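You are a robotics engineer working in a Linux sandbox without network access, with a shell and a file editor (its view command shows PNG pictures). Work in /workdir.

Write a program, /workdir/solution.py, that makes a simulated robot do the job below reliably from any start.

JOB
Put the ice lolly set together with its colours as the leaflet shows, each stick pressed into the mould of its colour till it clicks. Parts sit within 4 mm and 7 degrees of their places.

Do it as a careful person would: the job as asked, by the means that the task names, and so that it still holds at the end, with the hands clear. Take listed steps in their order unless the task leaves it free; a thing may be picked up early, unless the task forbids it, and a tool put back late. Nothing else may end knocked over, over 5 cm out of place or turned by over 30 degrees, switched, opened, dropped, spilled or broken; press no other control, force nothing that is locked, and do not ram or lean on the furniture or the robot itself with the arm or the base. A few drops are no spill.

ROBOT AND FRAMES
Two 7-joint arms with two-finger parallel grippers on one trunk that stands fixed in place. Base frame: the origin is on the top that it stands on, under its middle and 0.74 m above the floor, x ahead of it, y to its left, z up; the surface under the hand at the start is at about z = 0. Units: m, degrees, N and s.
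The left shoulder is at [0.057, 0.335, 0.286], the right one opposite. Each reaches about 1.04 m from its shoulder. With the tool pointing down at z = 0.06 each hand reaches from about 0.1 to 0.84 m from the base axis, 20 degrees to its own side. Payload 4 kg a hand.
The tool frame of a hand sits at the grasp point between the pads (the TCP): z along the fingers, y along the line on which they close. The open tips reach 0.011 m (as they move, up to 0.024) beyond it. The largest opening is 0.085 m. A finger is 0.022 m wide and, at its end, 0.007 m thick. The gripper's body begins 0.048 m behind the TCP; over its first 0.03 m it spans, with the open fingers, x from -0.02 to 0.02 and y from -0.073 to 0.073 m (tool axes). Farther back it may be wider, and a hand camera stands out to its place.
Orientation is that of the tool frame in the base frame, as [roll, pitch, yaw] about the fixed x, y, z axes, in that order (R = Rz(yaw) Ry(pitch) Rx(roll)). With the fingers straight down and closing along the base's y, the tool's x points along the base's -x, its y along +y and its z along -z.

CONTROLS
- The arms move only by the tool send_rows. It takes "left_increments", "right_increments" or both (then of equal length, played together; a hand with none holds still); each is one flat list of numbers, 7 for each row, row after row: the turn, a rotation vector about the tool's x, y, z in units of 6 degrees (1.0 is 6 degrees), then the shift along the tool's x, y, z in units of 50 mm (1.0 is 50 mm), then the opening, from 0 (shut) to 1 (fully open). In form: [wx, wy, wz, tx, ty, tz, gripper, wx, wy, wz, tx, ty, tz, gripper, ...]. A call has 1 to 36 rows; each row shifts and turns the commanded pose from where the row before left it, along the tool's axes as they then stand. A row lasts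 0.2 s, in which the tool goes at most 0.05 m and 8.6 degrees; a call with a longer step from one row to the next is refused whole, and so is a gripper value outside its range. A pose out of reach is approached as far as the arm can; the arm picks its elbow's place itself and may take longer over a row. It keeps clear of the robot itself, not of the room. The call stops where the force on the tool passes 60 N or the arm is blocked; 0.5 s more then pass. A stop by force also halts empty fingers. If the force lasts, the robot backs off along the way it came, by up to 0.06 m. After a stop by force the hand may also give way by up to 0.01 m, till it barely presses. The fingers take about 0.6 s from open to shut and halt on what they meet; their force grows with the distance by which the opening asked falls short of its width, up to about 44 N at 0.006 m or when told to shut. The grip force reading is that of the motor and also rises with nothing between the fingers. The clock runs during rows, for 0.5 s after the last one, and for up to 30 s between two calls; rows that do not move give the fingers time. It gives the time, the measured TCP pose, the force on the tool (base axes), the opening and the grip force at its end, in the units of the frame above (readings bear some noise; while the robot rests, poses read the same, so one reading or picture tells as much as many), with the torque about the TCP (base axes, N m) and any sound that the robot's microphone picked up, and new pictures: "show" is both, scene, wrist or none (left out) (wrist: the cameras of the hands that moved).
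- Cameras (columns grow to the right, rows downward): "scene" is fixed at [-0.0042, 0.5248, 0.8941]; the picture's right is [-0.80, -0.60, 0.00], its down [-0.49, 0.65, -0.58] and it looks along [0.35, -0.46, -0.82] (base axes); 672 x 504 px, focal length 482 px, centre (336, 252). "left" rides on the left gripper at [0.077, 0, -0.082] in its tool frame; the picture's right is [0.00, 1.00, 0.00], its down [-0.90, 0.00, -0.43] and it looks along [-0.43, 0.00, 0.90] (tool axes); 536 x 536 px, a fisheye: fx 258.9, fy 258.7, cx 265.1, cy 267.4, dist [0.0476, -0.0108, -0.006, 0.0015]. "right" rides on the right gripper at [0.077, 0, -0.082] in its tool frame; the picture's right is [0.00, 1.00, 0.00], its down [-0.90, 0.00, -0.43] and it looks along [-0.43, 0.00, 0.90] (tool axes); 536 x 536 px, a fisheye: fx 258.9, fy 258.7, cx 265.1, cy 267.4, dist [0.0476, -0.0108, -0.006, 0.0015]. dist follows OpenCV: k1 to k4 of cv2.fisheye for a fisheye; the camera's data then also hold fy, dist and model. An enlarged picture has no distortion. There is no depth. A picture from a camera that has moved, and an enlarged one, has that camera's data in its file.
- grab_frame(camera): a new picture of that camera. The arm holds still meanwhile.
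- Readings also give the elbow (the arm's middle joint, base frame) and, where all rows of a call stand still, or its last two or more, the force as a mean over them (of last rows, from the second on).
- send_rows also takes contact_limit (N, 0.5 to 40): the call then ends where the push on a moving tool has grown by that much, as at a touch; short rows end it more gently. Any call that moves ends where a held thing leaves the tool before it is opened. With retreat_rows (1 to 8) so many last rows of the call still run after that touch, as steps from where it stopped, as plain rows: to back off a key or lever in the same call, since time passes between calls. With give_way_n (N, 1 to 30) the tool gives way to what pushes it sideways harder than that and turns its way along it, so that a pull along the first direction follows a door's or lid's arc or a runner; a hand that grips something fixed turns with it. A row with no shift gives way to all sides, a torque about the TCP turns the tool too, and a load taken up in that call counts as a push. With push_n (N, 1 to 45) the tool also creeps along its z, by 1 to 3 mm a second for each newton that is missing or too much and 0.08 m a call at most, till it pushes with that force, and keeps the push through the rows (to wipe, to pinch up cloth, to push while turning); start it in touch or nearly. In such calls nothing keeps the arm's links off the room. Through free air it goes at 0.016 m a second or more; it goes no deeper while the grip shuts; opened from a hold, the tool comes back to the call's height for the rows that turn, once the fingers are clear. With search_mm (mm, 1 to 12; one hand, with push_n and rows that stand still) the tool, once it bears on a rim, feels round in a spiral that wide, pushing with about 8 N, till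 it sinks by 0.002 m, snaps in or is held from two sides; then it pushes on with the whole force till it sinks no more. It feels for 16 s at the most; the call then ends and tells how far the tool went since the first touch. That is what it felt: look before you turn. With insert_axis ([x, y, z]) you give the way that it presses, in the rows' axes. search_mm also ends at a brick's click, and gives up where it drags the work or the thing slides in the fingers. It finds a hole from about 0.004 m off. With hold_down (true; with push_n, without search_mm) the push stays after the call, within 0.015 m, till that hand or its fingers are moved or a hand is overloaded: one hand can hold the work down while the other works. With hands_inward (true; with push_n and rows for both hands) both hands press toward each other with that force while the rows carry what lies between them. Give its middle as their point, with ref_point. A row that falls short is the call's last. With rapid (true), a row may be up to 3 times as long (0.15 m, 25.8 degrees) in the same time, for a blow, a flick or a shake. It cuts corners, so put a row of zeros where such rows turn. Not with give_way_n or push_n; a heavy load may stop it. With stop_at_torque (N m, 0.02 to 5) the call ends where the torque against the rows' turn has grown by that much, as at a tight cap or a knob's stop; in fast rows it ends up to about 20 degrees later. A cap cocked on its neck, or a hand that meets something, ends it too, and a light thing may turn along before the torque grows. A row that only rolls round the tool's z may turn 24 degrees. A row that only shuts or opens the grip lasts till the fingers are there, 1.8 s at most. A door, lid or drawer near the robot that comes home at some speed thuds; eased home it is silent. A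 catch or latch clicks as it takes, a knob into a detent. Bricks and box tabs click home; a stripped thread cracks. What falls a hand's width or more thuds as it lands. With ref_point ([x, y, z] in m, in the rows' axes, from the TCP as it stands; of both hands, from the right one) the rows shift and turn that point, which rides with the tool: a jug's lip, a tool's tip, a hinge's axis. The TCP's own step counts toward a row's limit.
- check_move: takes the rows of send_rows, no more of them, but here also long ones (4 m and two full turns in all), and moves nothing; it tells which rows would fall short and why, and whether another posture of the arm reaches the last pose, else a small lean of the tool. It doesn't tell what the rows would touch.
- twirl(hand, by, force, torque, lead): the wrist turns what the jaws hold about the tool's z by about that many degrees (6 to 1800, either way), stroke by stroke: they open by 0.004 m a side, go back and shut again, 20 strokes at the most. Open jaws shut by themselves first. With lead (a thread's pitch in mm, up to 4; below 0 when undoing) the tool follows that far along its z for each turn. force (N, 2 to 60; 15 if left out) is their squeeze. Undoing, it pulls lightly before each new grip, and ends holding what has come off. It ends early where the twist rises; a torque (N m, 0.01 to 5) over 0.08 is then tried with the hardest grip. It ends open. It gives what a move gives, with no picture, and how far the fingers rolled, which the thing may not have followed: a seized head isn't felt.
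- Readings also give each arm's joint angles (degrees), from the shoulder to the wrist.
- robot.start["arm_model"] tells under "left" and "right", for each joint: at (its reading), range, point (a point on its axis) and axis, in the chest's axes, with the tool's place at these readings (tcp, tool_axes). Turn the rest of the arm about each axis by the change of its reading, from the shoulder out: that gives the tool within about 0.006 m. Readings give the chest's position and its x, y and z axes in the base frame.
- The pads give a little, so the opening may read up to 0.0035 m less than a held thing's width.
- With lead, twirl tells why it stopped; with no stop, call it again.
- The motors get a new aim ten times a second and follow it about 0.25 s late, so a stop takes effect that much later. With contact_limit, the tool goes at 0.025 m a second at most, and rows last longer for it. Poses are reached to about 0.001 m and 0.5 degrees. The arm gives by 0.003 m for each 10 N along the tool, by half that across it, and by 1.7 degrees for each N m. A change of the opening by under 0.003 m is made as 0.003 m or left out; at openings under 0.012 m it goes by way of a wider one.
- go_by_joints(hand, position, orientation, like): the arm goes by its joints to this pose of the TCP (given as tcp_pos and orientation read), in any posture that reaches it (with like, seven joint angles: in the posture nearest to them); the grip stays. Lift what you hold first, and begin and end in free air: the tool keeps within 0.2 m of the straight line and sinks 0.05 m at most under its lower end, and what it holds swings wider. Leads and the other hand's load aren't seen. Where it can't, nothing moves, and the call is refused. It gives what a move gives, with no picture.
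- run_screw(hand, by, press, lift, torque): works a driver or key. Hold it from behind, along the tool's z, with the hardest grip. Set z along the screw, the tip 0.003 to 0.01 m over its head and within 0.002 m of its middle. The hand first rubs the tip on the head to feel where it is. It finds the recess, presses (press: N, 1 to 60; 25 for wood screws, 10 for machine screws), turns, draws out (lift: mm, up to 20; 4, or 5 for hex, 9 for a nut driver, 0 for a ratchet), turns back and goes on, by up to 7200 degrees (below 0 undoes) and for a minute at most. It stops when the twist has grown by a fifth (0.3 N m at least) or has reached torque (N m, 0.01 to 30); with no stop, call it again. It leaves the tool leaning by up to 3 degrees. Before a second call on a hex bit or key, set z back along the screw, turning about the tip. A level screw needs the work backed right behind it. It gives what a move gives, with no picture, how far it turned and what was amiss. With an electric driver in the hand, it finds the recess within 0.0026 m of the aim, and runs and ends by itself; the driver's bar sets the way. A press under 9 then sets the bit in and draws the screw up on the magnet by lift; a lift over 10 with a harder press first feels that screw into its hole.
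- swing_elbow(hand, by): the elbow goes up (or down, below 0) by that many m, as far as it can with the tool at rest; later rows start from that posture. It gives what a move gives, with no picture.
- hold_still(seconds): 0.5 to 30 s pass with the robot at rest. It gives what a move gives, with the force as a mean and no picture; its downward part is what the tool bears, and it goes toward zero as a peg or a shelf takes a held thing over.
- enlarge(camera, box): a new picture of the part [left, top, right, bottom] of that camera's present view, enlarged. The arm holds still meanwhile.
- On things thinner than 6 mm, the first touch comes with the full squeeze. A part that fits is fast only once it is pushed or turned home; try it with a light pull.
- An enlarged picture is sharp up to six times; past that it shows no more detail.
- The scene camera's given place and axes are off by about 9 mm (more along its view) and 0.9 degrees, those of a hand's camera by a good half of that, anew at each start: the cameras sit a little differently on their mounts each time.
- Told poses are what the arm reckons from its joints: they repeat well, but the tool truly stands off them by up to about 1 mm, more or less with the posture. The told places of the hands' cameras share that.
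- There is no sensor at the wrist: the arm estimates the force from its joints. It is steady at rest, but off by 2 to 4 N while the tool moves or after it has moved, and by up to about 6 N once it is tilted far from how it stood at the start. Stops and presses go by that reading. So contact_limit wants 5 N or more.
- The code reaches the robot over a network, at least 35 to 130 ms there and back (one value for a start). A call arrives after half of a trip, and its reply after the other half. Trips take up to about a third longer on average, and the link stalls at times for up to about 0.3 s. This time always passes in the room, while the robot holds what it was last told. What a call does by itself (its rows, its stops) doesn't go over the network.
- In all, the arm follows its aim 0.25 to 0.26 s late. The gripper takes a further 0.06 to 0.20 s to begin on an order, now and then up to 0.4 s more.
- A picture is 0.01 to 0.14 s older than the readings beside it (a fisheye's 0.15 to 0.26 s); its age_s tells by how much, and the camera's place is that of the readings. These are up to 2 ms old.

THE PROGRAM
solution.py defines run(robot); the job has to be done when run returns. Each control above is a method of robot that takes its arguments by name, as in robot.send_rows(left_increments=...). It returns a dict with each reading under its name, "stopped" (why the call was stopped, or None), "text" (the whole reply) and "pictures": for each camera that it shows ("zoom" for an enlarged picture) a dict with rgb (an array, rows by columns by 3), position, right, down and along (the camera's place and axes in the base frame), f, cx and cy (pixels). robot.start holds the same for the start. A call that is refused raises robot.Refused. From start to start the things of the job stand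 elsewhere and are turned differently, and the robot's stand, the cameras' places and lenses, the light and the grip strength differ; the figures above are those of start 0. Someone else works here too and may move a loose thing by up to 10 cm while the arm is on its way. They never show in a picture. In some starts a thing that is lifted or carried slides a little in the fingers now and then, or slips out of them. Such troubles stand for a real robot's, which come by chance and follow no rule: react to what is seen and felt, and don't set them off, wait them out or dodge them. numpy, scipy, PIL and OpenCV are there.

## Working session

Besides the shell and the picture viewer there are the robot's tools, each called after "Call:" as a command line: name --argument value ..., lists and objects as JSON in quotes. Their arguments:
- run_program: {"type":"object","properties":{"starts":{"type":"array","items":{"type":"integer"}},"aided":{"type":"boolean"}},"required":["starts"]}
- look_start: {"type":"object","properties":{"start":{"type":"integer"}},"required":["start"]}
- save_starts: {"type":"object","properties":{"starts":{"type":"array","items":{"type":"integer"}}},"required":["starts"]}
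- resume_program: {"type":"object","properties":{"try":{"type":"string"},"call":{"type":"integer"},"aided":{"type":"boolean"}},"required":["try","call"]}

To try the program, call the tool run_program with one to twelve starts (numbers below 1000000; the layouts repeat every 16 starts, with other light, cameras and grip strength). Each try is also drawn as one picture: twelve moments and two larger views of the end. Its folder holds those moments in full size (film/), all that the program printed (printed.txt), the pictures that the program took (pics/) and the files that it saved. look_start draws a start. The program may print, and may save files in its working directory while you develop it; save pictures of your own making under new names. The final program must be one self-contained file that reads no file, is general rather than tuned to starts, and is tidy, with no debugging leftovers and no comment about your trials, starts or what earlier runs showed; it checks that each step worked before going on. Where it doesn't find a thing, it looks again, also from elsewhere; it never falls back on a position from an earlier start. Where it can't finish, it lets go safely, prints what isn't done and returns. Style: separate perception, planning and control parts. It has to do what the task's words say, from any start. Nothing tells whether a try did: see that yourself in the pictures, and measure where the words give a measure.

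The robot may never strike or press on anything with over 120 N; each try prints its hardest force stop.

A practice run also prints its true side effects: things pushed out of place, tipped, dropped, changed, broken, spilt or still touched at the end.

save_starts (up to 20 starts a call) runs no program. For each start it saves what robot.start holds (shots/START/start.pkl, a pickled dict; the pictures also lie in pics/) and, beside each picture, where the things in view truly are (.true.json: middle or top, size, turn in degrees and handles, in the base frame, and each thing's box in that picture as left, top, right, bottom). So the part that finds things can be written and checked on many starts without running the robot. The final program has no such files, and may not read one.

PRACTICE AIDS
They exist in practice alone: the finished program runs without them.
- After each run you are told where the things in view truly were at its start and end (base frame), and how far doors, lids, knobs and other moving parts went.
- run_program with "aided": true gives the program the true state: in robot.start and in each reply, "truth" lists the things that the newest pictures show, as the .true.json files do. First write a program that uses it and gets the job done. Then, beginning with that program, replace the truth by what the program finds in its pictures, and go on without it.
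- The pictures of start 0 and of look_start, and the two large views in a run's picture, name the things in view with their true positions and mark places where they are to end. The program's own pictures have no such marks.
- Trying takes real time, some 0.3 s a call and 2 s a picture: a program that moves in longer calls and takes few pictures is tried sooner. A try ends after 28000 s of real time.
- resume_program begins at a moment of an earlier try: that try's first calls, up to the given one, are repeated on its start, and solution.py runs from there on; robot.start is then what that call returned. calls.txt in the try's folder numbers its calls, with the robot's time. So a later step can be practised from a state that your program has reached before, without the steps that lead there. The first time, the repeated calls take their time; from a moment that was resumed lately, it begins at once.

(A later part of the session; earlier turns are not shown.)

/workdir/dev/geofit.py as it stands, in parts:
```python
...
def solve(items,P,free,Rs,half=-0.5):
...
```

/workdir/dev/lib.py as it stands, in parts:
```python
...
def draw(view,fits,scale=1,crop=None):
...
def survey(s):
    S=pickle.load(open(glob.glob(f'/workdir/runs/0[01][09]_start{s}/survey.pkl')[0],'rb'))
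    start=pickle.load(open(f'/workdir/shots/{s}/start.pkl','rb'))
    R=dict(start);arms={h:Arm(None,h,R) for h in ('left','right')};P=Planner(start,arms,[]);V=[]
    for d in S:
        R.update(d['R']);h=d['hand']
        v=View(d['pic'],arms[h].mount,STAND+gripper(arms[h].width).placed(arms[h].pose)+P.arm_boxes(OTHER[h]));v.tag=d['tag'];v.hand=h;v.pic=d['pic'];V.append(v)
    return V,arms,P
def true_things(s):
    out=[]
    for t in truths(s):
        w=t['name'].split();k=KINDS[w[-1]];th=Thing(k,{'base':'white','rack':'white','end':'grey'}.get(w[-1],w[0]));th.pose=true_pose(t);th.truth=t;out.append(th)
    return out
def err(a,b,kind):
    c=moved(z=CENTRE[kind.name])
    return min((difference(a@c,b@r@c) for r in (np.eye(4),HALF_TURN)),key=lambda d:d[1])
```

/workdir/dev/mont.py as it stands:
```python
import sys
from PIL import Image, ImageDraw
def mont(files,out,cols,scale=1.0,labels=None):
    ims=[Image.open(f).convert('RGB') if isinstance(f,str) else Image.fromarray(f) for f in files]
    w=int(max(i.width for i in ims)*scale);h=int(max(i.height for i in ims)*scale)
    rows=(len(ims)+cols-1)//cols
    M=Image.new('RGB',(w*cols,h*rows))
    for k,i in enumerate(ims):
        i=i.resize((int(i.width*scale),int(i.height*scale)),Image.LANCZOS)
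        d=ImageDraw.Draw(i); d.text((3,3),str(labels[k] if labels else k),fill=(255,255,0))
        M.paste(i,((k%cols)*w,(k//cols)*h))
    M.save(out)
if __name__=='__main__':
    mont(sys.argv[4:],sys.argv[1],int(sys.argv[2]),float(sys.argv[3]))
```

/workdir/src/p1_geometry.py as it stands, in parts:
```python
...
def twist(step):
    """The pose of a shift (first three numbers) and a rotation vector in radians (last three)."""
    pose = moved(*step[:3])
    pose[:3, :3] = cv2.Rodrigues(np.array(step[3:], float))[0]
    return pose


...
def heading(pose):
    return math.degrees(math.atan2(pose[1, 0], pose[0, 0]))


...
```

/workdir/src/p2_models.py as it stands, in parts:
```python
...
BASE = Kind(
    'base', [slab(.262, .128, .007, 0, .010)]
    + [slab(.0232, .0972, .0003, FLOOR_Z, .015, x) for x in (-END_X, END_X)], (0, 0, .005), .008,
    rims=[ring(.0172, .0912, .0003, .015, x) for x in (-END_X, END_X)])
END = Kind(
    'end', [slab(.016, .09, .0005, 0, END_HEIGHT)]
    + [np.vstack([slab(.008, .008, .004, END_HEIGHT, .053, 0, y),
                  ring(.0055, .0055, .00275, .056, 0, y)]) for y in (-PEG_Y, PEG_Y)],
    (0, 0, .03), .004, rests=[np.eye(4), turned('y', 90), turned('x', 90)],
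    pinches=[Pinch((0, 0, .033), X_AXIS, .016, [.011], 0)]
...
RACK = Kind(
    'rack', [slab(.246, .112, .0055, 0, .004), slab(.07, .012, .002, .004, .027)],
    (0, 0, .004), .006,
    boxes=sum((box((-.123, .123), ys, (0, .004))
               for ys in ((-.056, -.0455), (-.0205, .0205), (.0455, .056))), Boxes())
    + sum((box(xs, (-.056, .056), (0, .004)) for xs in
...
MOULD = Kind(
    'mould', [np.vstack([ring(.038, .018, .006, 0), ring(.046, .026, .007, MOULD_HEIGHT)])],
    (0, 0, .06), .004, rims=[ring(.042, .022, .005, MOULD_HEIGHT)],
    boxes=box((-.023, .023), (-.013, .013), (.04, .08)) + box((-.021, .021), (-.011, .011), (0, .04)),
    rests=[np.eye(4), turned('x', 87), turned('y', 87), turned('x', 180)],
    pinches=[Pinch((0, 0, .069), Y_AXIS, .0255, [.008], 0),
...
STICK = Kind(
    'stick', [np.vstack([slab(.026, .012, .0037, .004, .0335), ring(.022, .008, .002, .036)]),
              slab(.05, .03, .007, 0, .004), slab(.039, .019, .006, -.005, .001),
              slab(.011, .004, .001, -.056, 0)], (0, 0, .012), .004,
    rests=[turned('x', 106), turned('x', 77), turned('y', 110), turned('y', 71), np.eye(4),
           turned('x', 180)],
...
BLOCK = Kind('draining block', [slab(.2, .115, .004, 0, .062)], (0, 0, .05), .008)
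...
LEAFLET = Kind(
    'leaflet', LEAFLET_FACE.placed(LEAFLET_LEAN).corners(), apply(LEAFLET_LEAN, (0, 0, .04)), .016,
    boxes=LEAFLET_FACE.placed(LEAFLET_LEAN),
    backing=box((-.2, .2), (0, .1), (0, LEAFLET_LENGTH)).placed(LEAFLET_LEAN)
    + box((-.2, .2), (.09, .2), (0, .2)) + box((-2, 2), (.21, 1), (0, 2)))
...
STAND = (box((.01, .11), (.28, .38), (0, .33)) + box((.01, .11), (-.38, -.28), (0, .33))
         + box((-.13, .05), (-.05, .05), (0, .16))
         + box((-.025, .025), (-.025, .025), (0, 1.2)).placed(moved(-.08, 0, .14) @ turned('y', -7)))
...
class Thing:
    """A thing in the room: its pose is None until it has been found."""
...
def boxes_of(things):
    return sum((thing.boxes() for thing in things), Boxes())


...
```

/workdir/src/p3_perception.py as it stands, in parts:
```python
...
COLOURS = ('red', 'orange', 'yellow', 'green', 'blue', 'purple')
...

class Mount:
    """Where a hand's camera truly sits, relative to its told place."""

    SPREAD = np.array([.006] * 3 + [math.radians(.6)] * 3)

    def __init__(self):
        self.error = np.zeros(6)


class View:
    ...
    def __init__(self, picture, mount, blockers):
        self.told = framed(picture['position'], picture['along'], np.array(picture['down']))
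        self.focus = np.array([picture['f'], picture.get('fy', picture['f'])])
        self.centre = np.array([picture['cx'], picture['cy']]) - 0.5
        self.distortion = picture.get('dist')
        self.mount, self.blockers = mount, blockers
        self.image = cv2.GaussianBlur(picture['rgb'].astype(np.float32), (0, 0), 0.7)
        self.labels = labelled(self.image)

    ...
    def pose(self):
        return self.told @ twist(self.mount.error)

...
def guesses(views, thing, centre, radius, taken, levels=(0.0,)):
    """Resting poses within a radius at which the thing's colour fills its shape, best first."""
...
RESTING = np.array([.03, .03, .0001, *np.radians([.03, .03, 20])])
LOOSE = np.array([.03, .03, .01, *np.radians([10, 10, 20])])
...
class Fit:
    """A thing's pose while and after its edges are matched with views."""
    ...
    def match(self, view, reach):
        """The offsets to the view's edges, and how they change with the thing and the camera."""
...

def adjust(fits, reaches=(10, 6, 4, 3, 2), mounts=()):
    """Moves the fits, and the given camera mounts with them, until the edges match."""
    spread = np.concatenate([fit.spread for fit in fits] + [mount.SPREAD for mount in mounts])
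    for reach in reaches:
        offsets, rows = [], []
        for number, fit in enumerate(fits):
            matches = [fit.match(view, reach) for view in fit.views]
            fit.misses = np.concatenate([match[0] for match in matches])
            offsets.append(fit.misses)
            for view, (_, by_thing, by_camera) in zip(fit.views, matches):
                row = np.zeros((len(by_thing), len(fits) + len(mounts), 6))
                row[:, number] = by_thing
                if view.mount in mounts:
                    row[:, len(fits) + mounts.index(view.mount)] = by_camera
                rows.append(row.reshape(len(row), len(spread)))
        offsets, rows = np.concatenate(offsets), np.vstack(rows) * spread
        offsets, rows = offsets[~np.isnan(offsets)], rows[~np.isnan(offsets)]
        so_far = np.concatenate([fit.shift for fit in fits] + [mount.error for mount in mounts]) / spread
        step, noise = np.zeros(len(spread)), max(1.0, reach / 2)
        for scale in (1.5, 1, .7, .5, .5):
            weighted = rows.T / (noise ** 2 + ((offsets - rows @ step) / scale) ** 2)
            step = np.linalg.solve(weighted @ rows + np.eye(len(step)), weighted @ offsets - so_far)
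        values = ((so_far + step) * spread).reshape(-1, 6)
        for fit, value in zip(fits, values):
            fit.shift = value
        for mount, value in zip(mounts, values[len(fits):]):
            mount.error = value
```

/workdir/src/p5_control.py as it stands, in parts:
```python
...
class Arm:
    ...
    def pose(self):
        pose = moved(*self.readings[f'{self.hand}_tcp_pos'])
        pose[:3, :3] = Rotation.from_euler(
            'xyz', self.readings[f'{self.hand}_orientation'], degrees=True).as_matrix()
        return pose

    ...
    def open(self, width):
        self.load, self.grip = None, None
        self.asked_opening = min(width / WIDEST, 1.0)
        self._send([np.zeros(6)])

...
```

View /workdir/view/a.png

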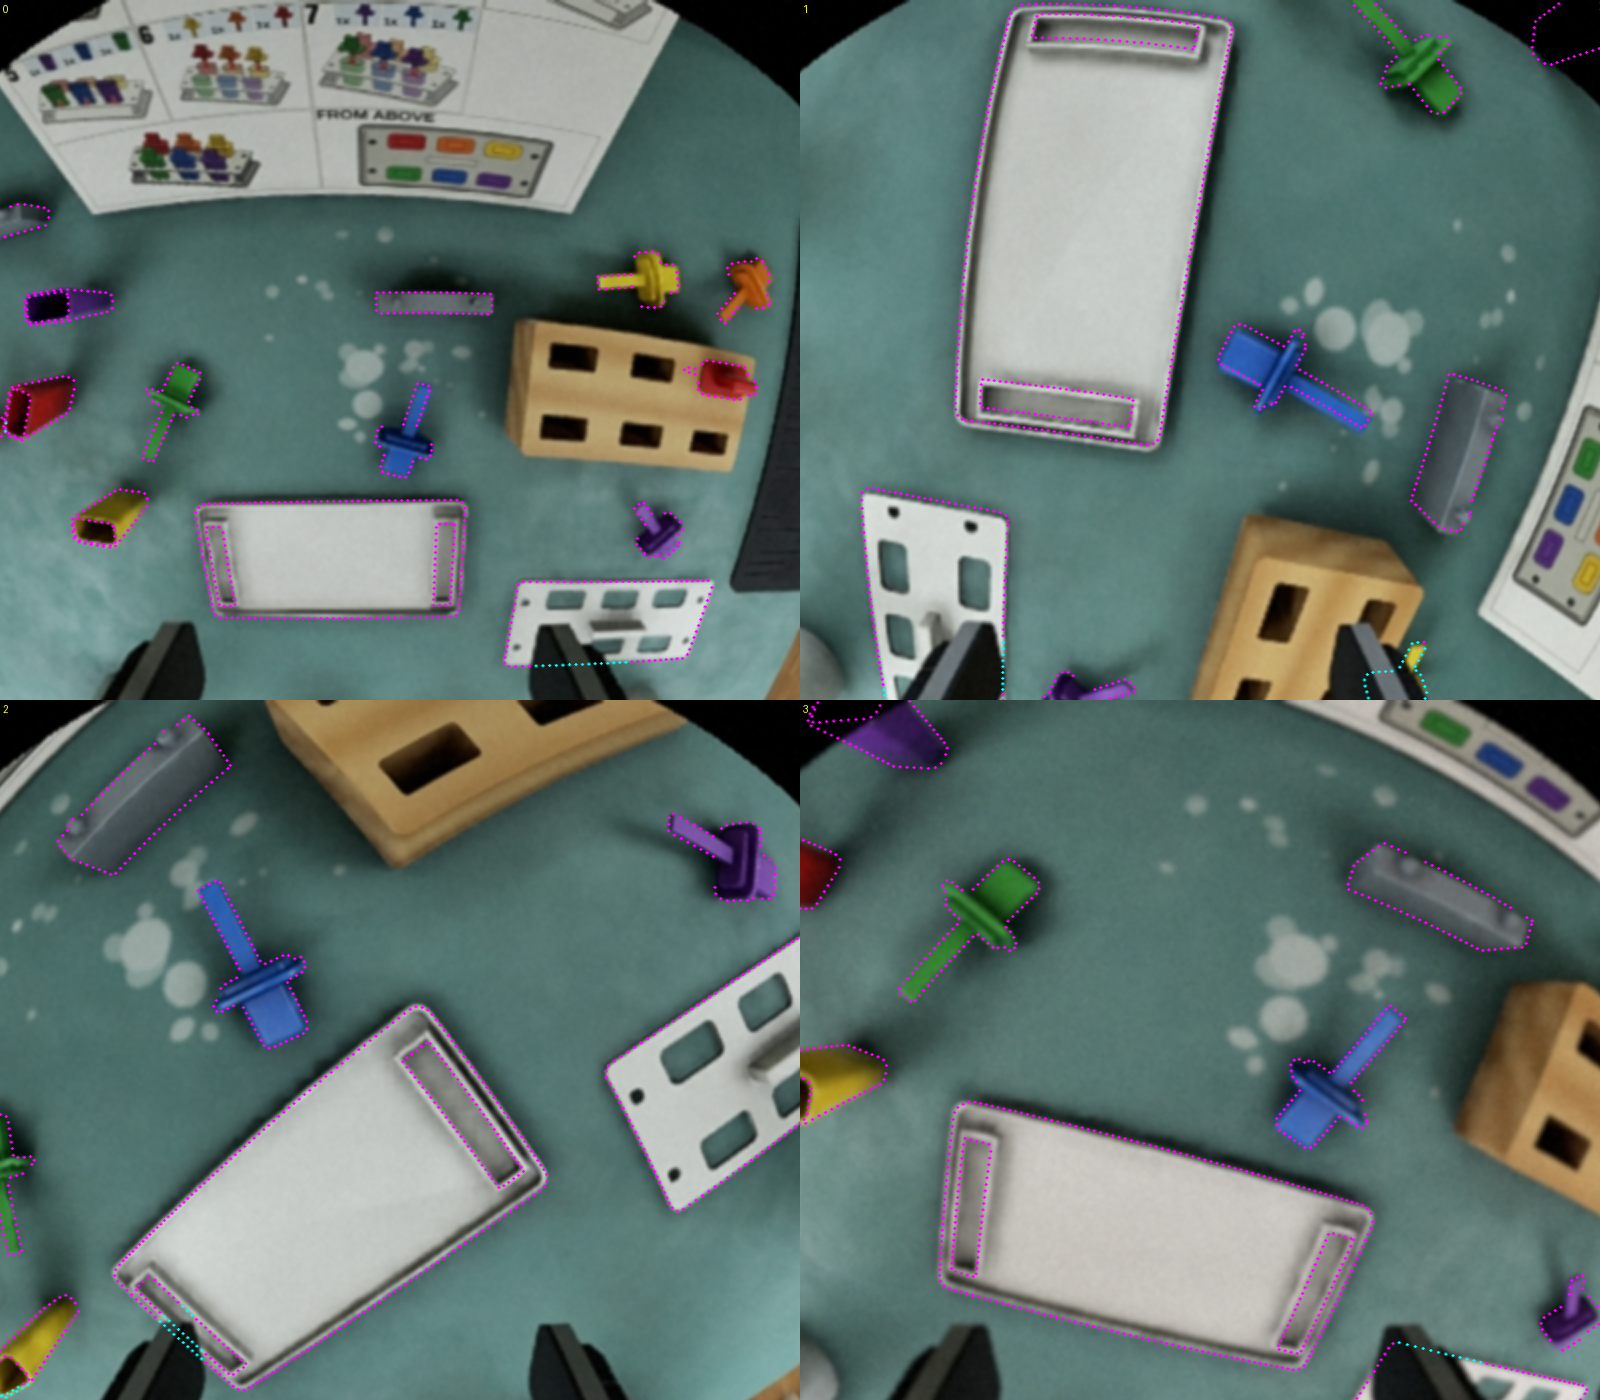

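```bash
cd /workdir; python3 - <<'EOF'
s=open('src/p3_perception.py').read()
s=s.replace('''class Mount:
    """Where a hand's camera truly sits, relative to its told place."""

    SPREAD = np.array([.006] * 3 + [math.radians(.6)] * 3)

    def __init__(self):
        self.error = np.zeros(6)
''','''class Slack:
    """How far a camera truly is from its told place, in its own axes."""

    def __init__(self, metres, degrees):
        self.spread = np.repeat([metres, math.radians(degrees)], 3)
        self.shift = np.zeros(6)
''')
s=s.replace("self.mount, self.blockers = mount, blockers","self.mount, self.sway, self.blockers = mount, Slack(.001, .15), blockers")
s=s.replace("twist(self.mount.error)","twist(self.mount.shift + self.sway.shift)")
i=s.index("def adjust(")
s=s[:i]+'''def adjust(fits, reaches=(10, 6, 4, 3, 2), slacks=()):
    """Moves the fits, and the given slacks of the cameras with them, until the edges match."""
    free = [*fits, *slacks]
    spread = np.concatenate([item.spread for item in free])
    for reach in reaches:
        offsets, rows = [], []
        for fit in fits:
            matches = [fit.match(view, reach) for view in fit.views]
            fit.misses = np.concatenate([match[0] for match in matches])
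            offsets.append(fit.misses)
            for view, (_, by_thing, by_camera) in zip(fit.views, matches):
                parts = {fit: by_thing, view.mount: by_camera, view.sway: by_camera}
                rows.append(np.hstack([parts.get(item, 0 * by_thing) for item in free]))
        offsets, rows = np.concatenate(offsets), np.vstack(rows) * spread
        offsets, rows = offsets[~np.isnan(offsets)], rows[~np.isnan(offsets)]
        so_far = np.concatenate([item.shift for item in free]) / spread
        step, noise = np.zeros(len(spread)), max(1.0, reach / 2)
        for scale in (1.5, 1, .7, .5, .5):
            weighted = rows.T / (noise ** 2 + ((offsets - rows @ step) / scale) ** 2)
            step = np.linalg.solve(weighted @ rows + np.eye(len(step)), weighted @ offsets - so_far)
        for item, shift in zip(free, ((so_far + step) * spread).reshape(-1, 6)):
            item.shift = shift


class Scene:
    """The things on the table, each where it was last seen."""

    GOOD = 0.5

    def __init__(self):
        self.leaflet = Thing(LEAFLET, 'white', 'leaflet')
        self.block = Thing(BLOCK, 'wood', 'draining block')
        self.base, self.rack = Thing(BASE, 'white', 'base'), Thing(RACK, 'white', 'rack')
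        self.ends = [Thing(END, 'grey', f'{which} end') for which in ('first', 'second')]
        self.moulds = {colour: Thing(MOULD, colour) for colour in COLOURS}
        self.sticks = {colour: Thing(STICK, colour) for colour in COLOURS}
        self.parts = [self.base, self.rack, *self.moulds.values(), *self.sticks.values(), *self.ends]
        self.things = [self.leaflet, self.block, *self.parts]

    def others(self, thing):
        return boxes_of(other for other in self.things if other is not thing)

    def fitted(self, thing, pose, views, spread=RESTING, reaches=(10, 6, 4, 3, 2), axes=np.eye(4)):
        fit = Fit(thing, pose, views, self.others(thing), spread, axes)
        adjust([fit], reaches)
        return fit

    def best_fit(self, thing, views, centre, radius, levels=(0.0,)):
        """The best match for a thing within a radius, lying flat or else leaning; or None."""
        taken = STAND + self.others(thing)
        poses = guesses(views, thing, centre, radius, taken, levels)[:6]
        coarse = (20, 14, 10, 6, 4, 3) if thing.kind.cell > .005 else (6, 4, 3, 2)
        fits = [self.fitted(thing, pose, views, RESTING, coarse) for pose in poses]
        if thing.kind.cell < .005:
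            fits += [self.fitted(thing, pose, views, LOOSE, (8, 6, *coarse)) for pose in poses]
        return max(fits, key=lambda fit: fit.quality - .04 * (fit.spread is LOOSE), default=None)

    def calibrate(self, views):
        """Works out how the cameras sit on the hands, from the large things seen from all sides."""
        large = [thing for thing in (self.base, self.rack, *self.moulds.values()) if thing.pose is not None]
        fits = [Fit(thing, thing.pose, views, self.others(thing)) for thing in large]
        if fits:
            adjust(fits, (14, 10, 6, 4, 3, 2), [*{view.mount for view in views}, *(view.sway for view in views)])
        for fit in fits:
            fit.thing.pose = fit.pose
'''
open('src/p3_perception.py','w').write(s)
s=open('src/p5_control.py').read()
s=s.replace("Mount()","Slack(.006, .6)")
open('src/p5_control.py','w').write(s)
EOF
cat > /tmp/t7.py <<'EOF'
import sys; sys.path.insert(0,'/workdir/dev')
from lib import *
np.set_printoptions(precision=2,suppress=True,linewidth=200)
out={};ims=[]
for s in range(16):
    V,arms,P=survey(s);T=true_things(s);t0=time.time();S=Scene()
    V=[V[i] for i in (0,1,2,3,4,5,8,9,10,11,12,15)]
    c=np.array([.35,0,0]);o=[]
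    for th in (S.leaflet,S.rack,S.base,None,S.block):
        if th is None: S.calibrate(V);continue
        f=S.best_fit(th,V,c,.8)
        if f is None: o.append(th.name+' none');continue
        th.pose=f.pose;o.append('%s %s %.0f q%.2f'%(th.name,f.pose[:2,3],heading(f.pose),f.quality))
        if th.kind in (BASE,RACK): o.append('e%.0f'%(1e3*err(f.pose,[t for t in T if t.kind is th.kind][0].pose,th.kind)[0]))
    print(s,round(time.time()-t0,1),' | '.join(o))
    out[s]=([a.mount.shift for a in arms.values()],[v.sway.shift for v in V],[t.pose for t in S.things])
    F=[Fit(t,t.pose,V,S.others(t)) for t in S.things if t.pose is not None]
    ims.append(draw(V[3],F))
pickle.dump(out,open('/tmp/cal.pkl','wb'))
mont(ims,'view/a.png',4,.8)
EOF
python3 /tmp/t7.py
```

```text
0 5.8 leaflet [0.65 0.03] -88 q0.46 | rack [ 0.32 -0.22] 88 q0.50 | e2 | base [0.32 0.13] -105 q0.61 | e2 | draining block [ 0.47 -0.2 ] 90 q0.44
1 4.6 leaflet [0.62 0.11] -86 q0.52 | rack [ 0.16 -0.06] 96 q0.54 | e3 | base [0.36 0.24] 175 q0.69 | e3 | draining block [ 0.47 -0.1 ] 90 q0.44
2 4.6 leaflet [ 0.65 -0.07] -90 q0.48 | rack [ 0.25 -0.26] -162 q0.75 | e1 | base [0.31 0.02] 90 q0.60 | e1 | draining block [ 0.47 -0.25] 90 q0.44
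3 4.7 leaflet [0.65 0.05] -89 q0.47 | rack [ 0.26 -0.23] 71 q0.43 | e6 | base [0.31 0.1 ] 95 q0.48 | e6 | draining block [ 0.49 -0.22] -118 q0.34
4 4.9 leaflet [0.36 0.28] -1 q0.39 | rack [ 0.31 -0.08] 178 q0.48 | e367 | base [ 0.68 -0.13] -115 q0.28 | e384 | draining block [0.65 0.12] 179 q0.43
5 5.8 leaflet [0.63 0.22] -90 q0.52 | rack [ 0.18 -0.11] 122 q0.54 | e2 | base [0.3  0.19] 6 q0.49 | e1 | draining block [0.37 0.71] 179 q0.43
6 4.9 leaflet [0.38 0.29] 3 q0.42 | rack [ 0.57 -0.16] -74 q0.51 | e1 | base [ 0.4  -0.06] -89 q0.50 | e1 | draining block [0.65 0.12] 178 q0.50
7 5.5 leaflet [0.63 0.18] -89 q0.48 | rack [ 0.2  -0.14] -98 q0.46 | e9 | base [0.25 0.24] -1 q0.51 | e2 | draining block [ 0.47 -0.1 ] 91 q0.36
8 4.9 leaflet [ 0.65 -0.22] -89 q0.49 | rack [ 0.24 -0.58] -8 q0.47 | e4 | base [ 0.28 -0.23] 4 q0.49 | e4 | draining block [ 0.47 -0.5 ] -90 q0.49
9 5.5 leaflet [0.59 0.13] -91 q0.56 | rack [ 0.27 -0.17] -92 q0.68 | e2 | base [0.27 0.11] 85 q0.73 | e1 | draining block [ 0.42 -0.15] 90 q0.52
10 4.7 leaflet [0.64 0.19] -92 q0.47 | rack [ 0.19 -0.13] 120 q0.52 | e2 | base [0.23 0.18] -98 q0.57 | e1 | draining block [ 0.47 -0.1 ] -89 q0.42
11 4.5 leaflet [0.71 0.08] 52 q0.43 | rack [ 0.71 -0.15] -153 q0.41 | e536 | base [0.74 0.03] 43 q0.50 | e524 | draining block [ 0.42 -0.25] -90 q0.42
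12 5.1 leaflet [0.4 0.3] -1 q0.56 | rack [ 0.67 -0.15] 67 q0.66 | e1 | base [ 0.36 -0.11] 128 q0.66 | e2 | draining block [0.65 0.12] -1 q0.49
13 5.6 leaflet [0.62 0.06] -90 q0.55 | rack [ 0.21 -0.26] -89 q0.45 | e4 | base [0.28 0.06] -87 q0.52 | e2 | draining block [ 0.47 -0.2 ] 89 q0.40
14 5.0 leaflet [0.63 0.08] -86 q0.67 | rack [ 0.23 -0.25] -100 q0.61 | e1 | base [0.25 0.12] 173 q0.59 | e4 | draining block [ 0.47 -0.2 ] 90 q0.53
15 5.0 leaflet [0.63 0.06] -89 q0.41 | rack [ 0.15 -0.13] -4 q0.52 | e4 | base [0.18 0.13] -75 q0.64 | e3 | draining block [ 0.47 -0.21] -89 q0.43
```

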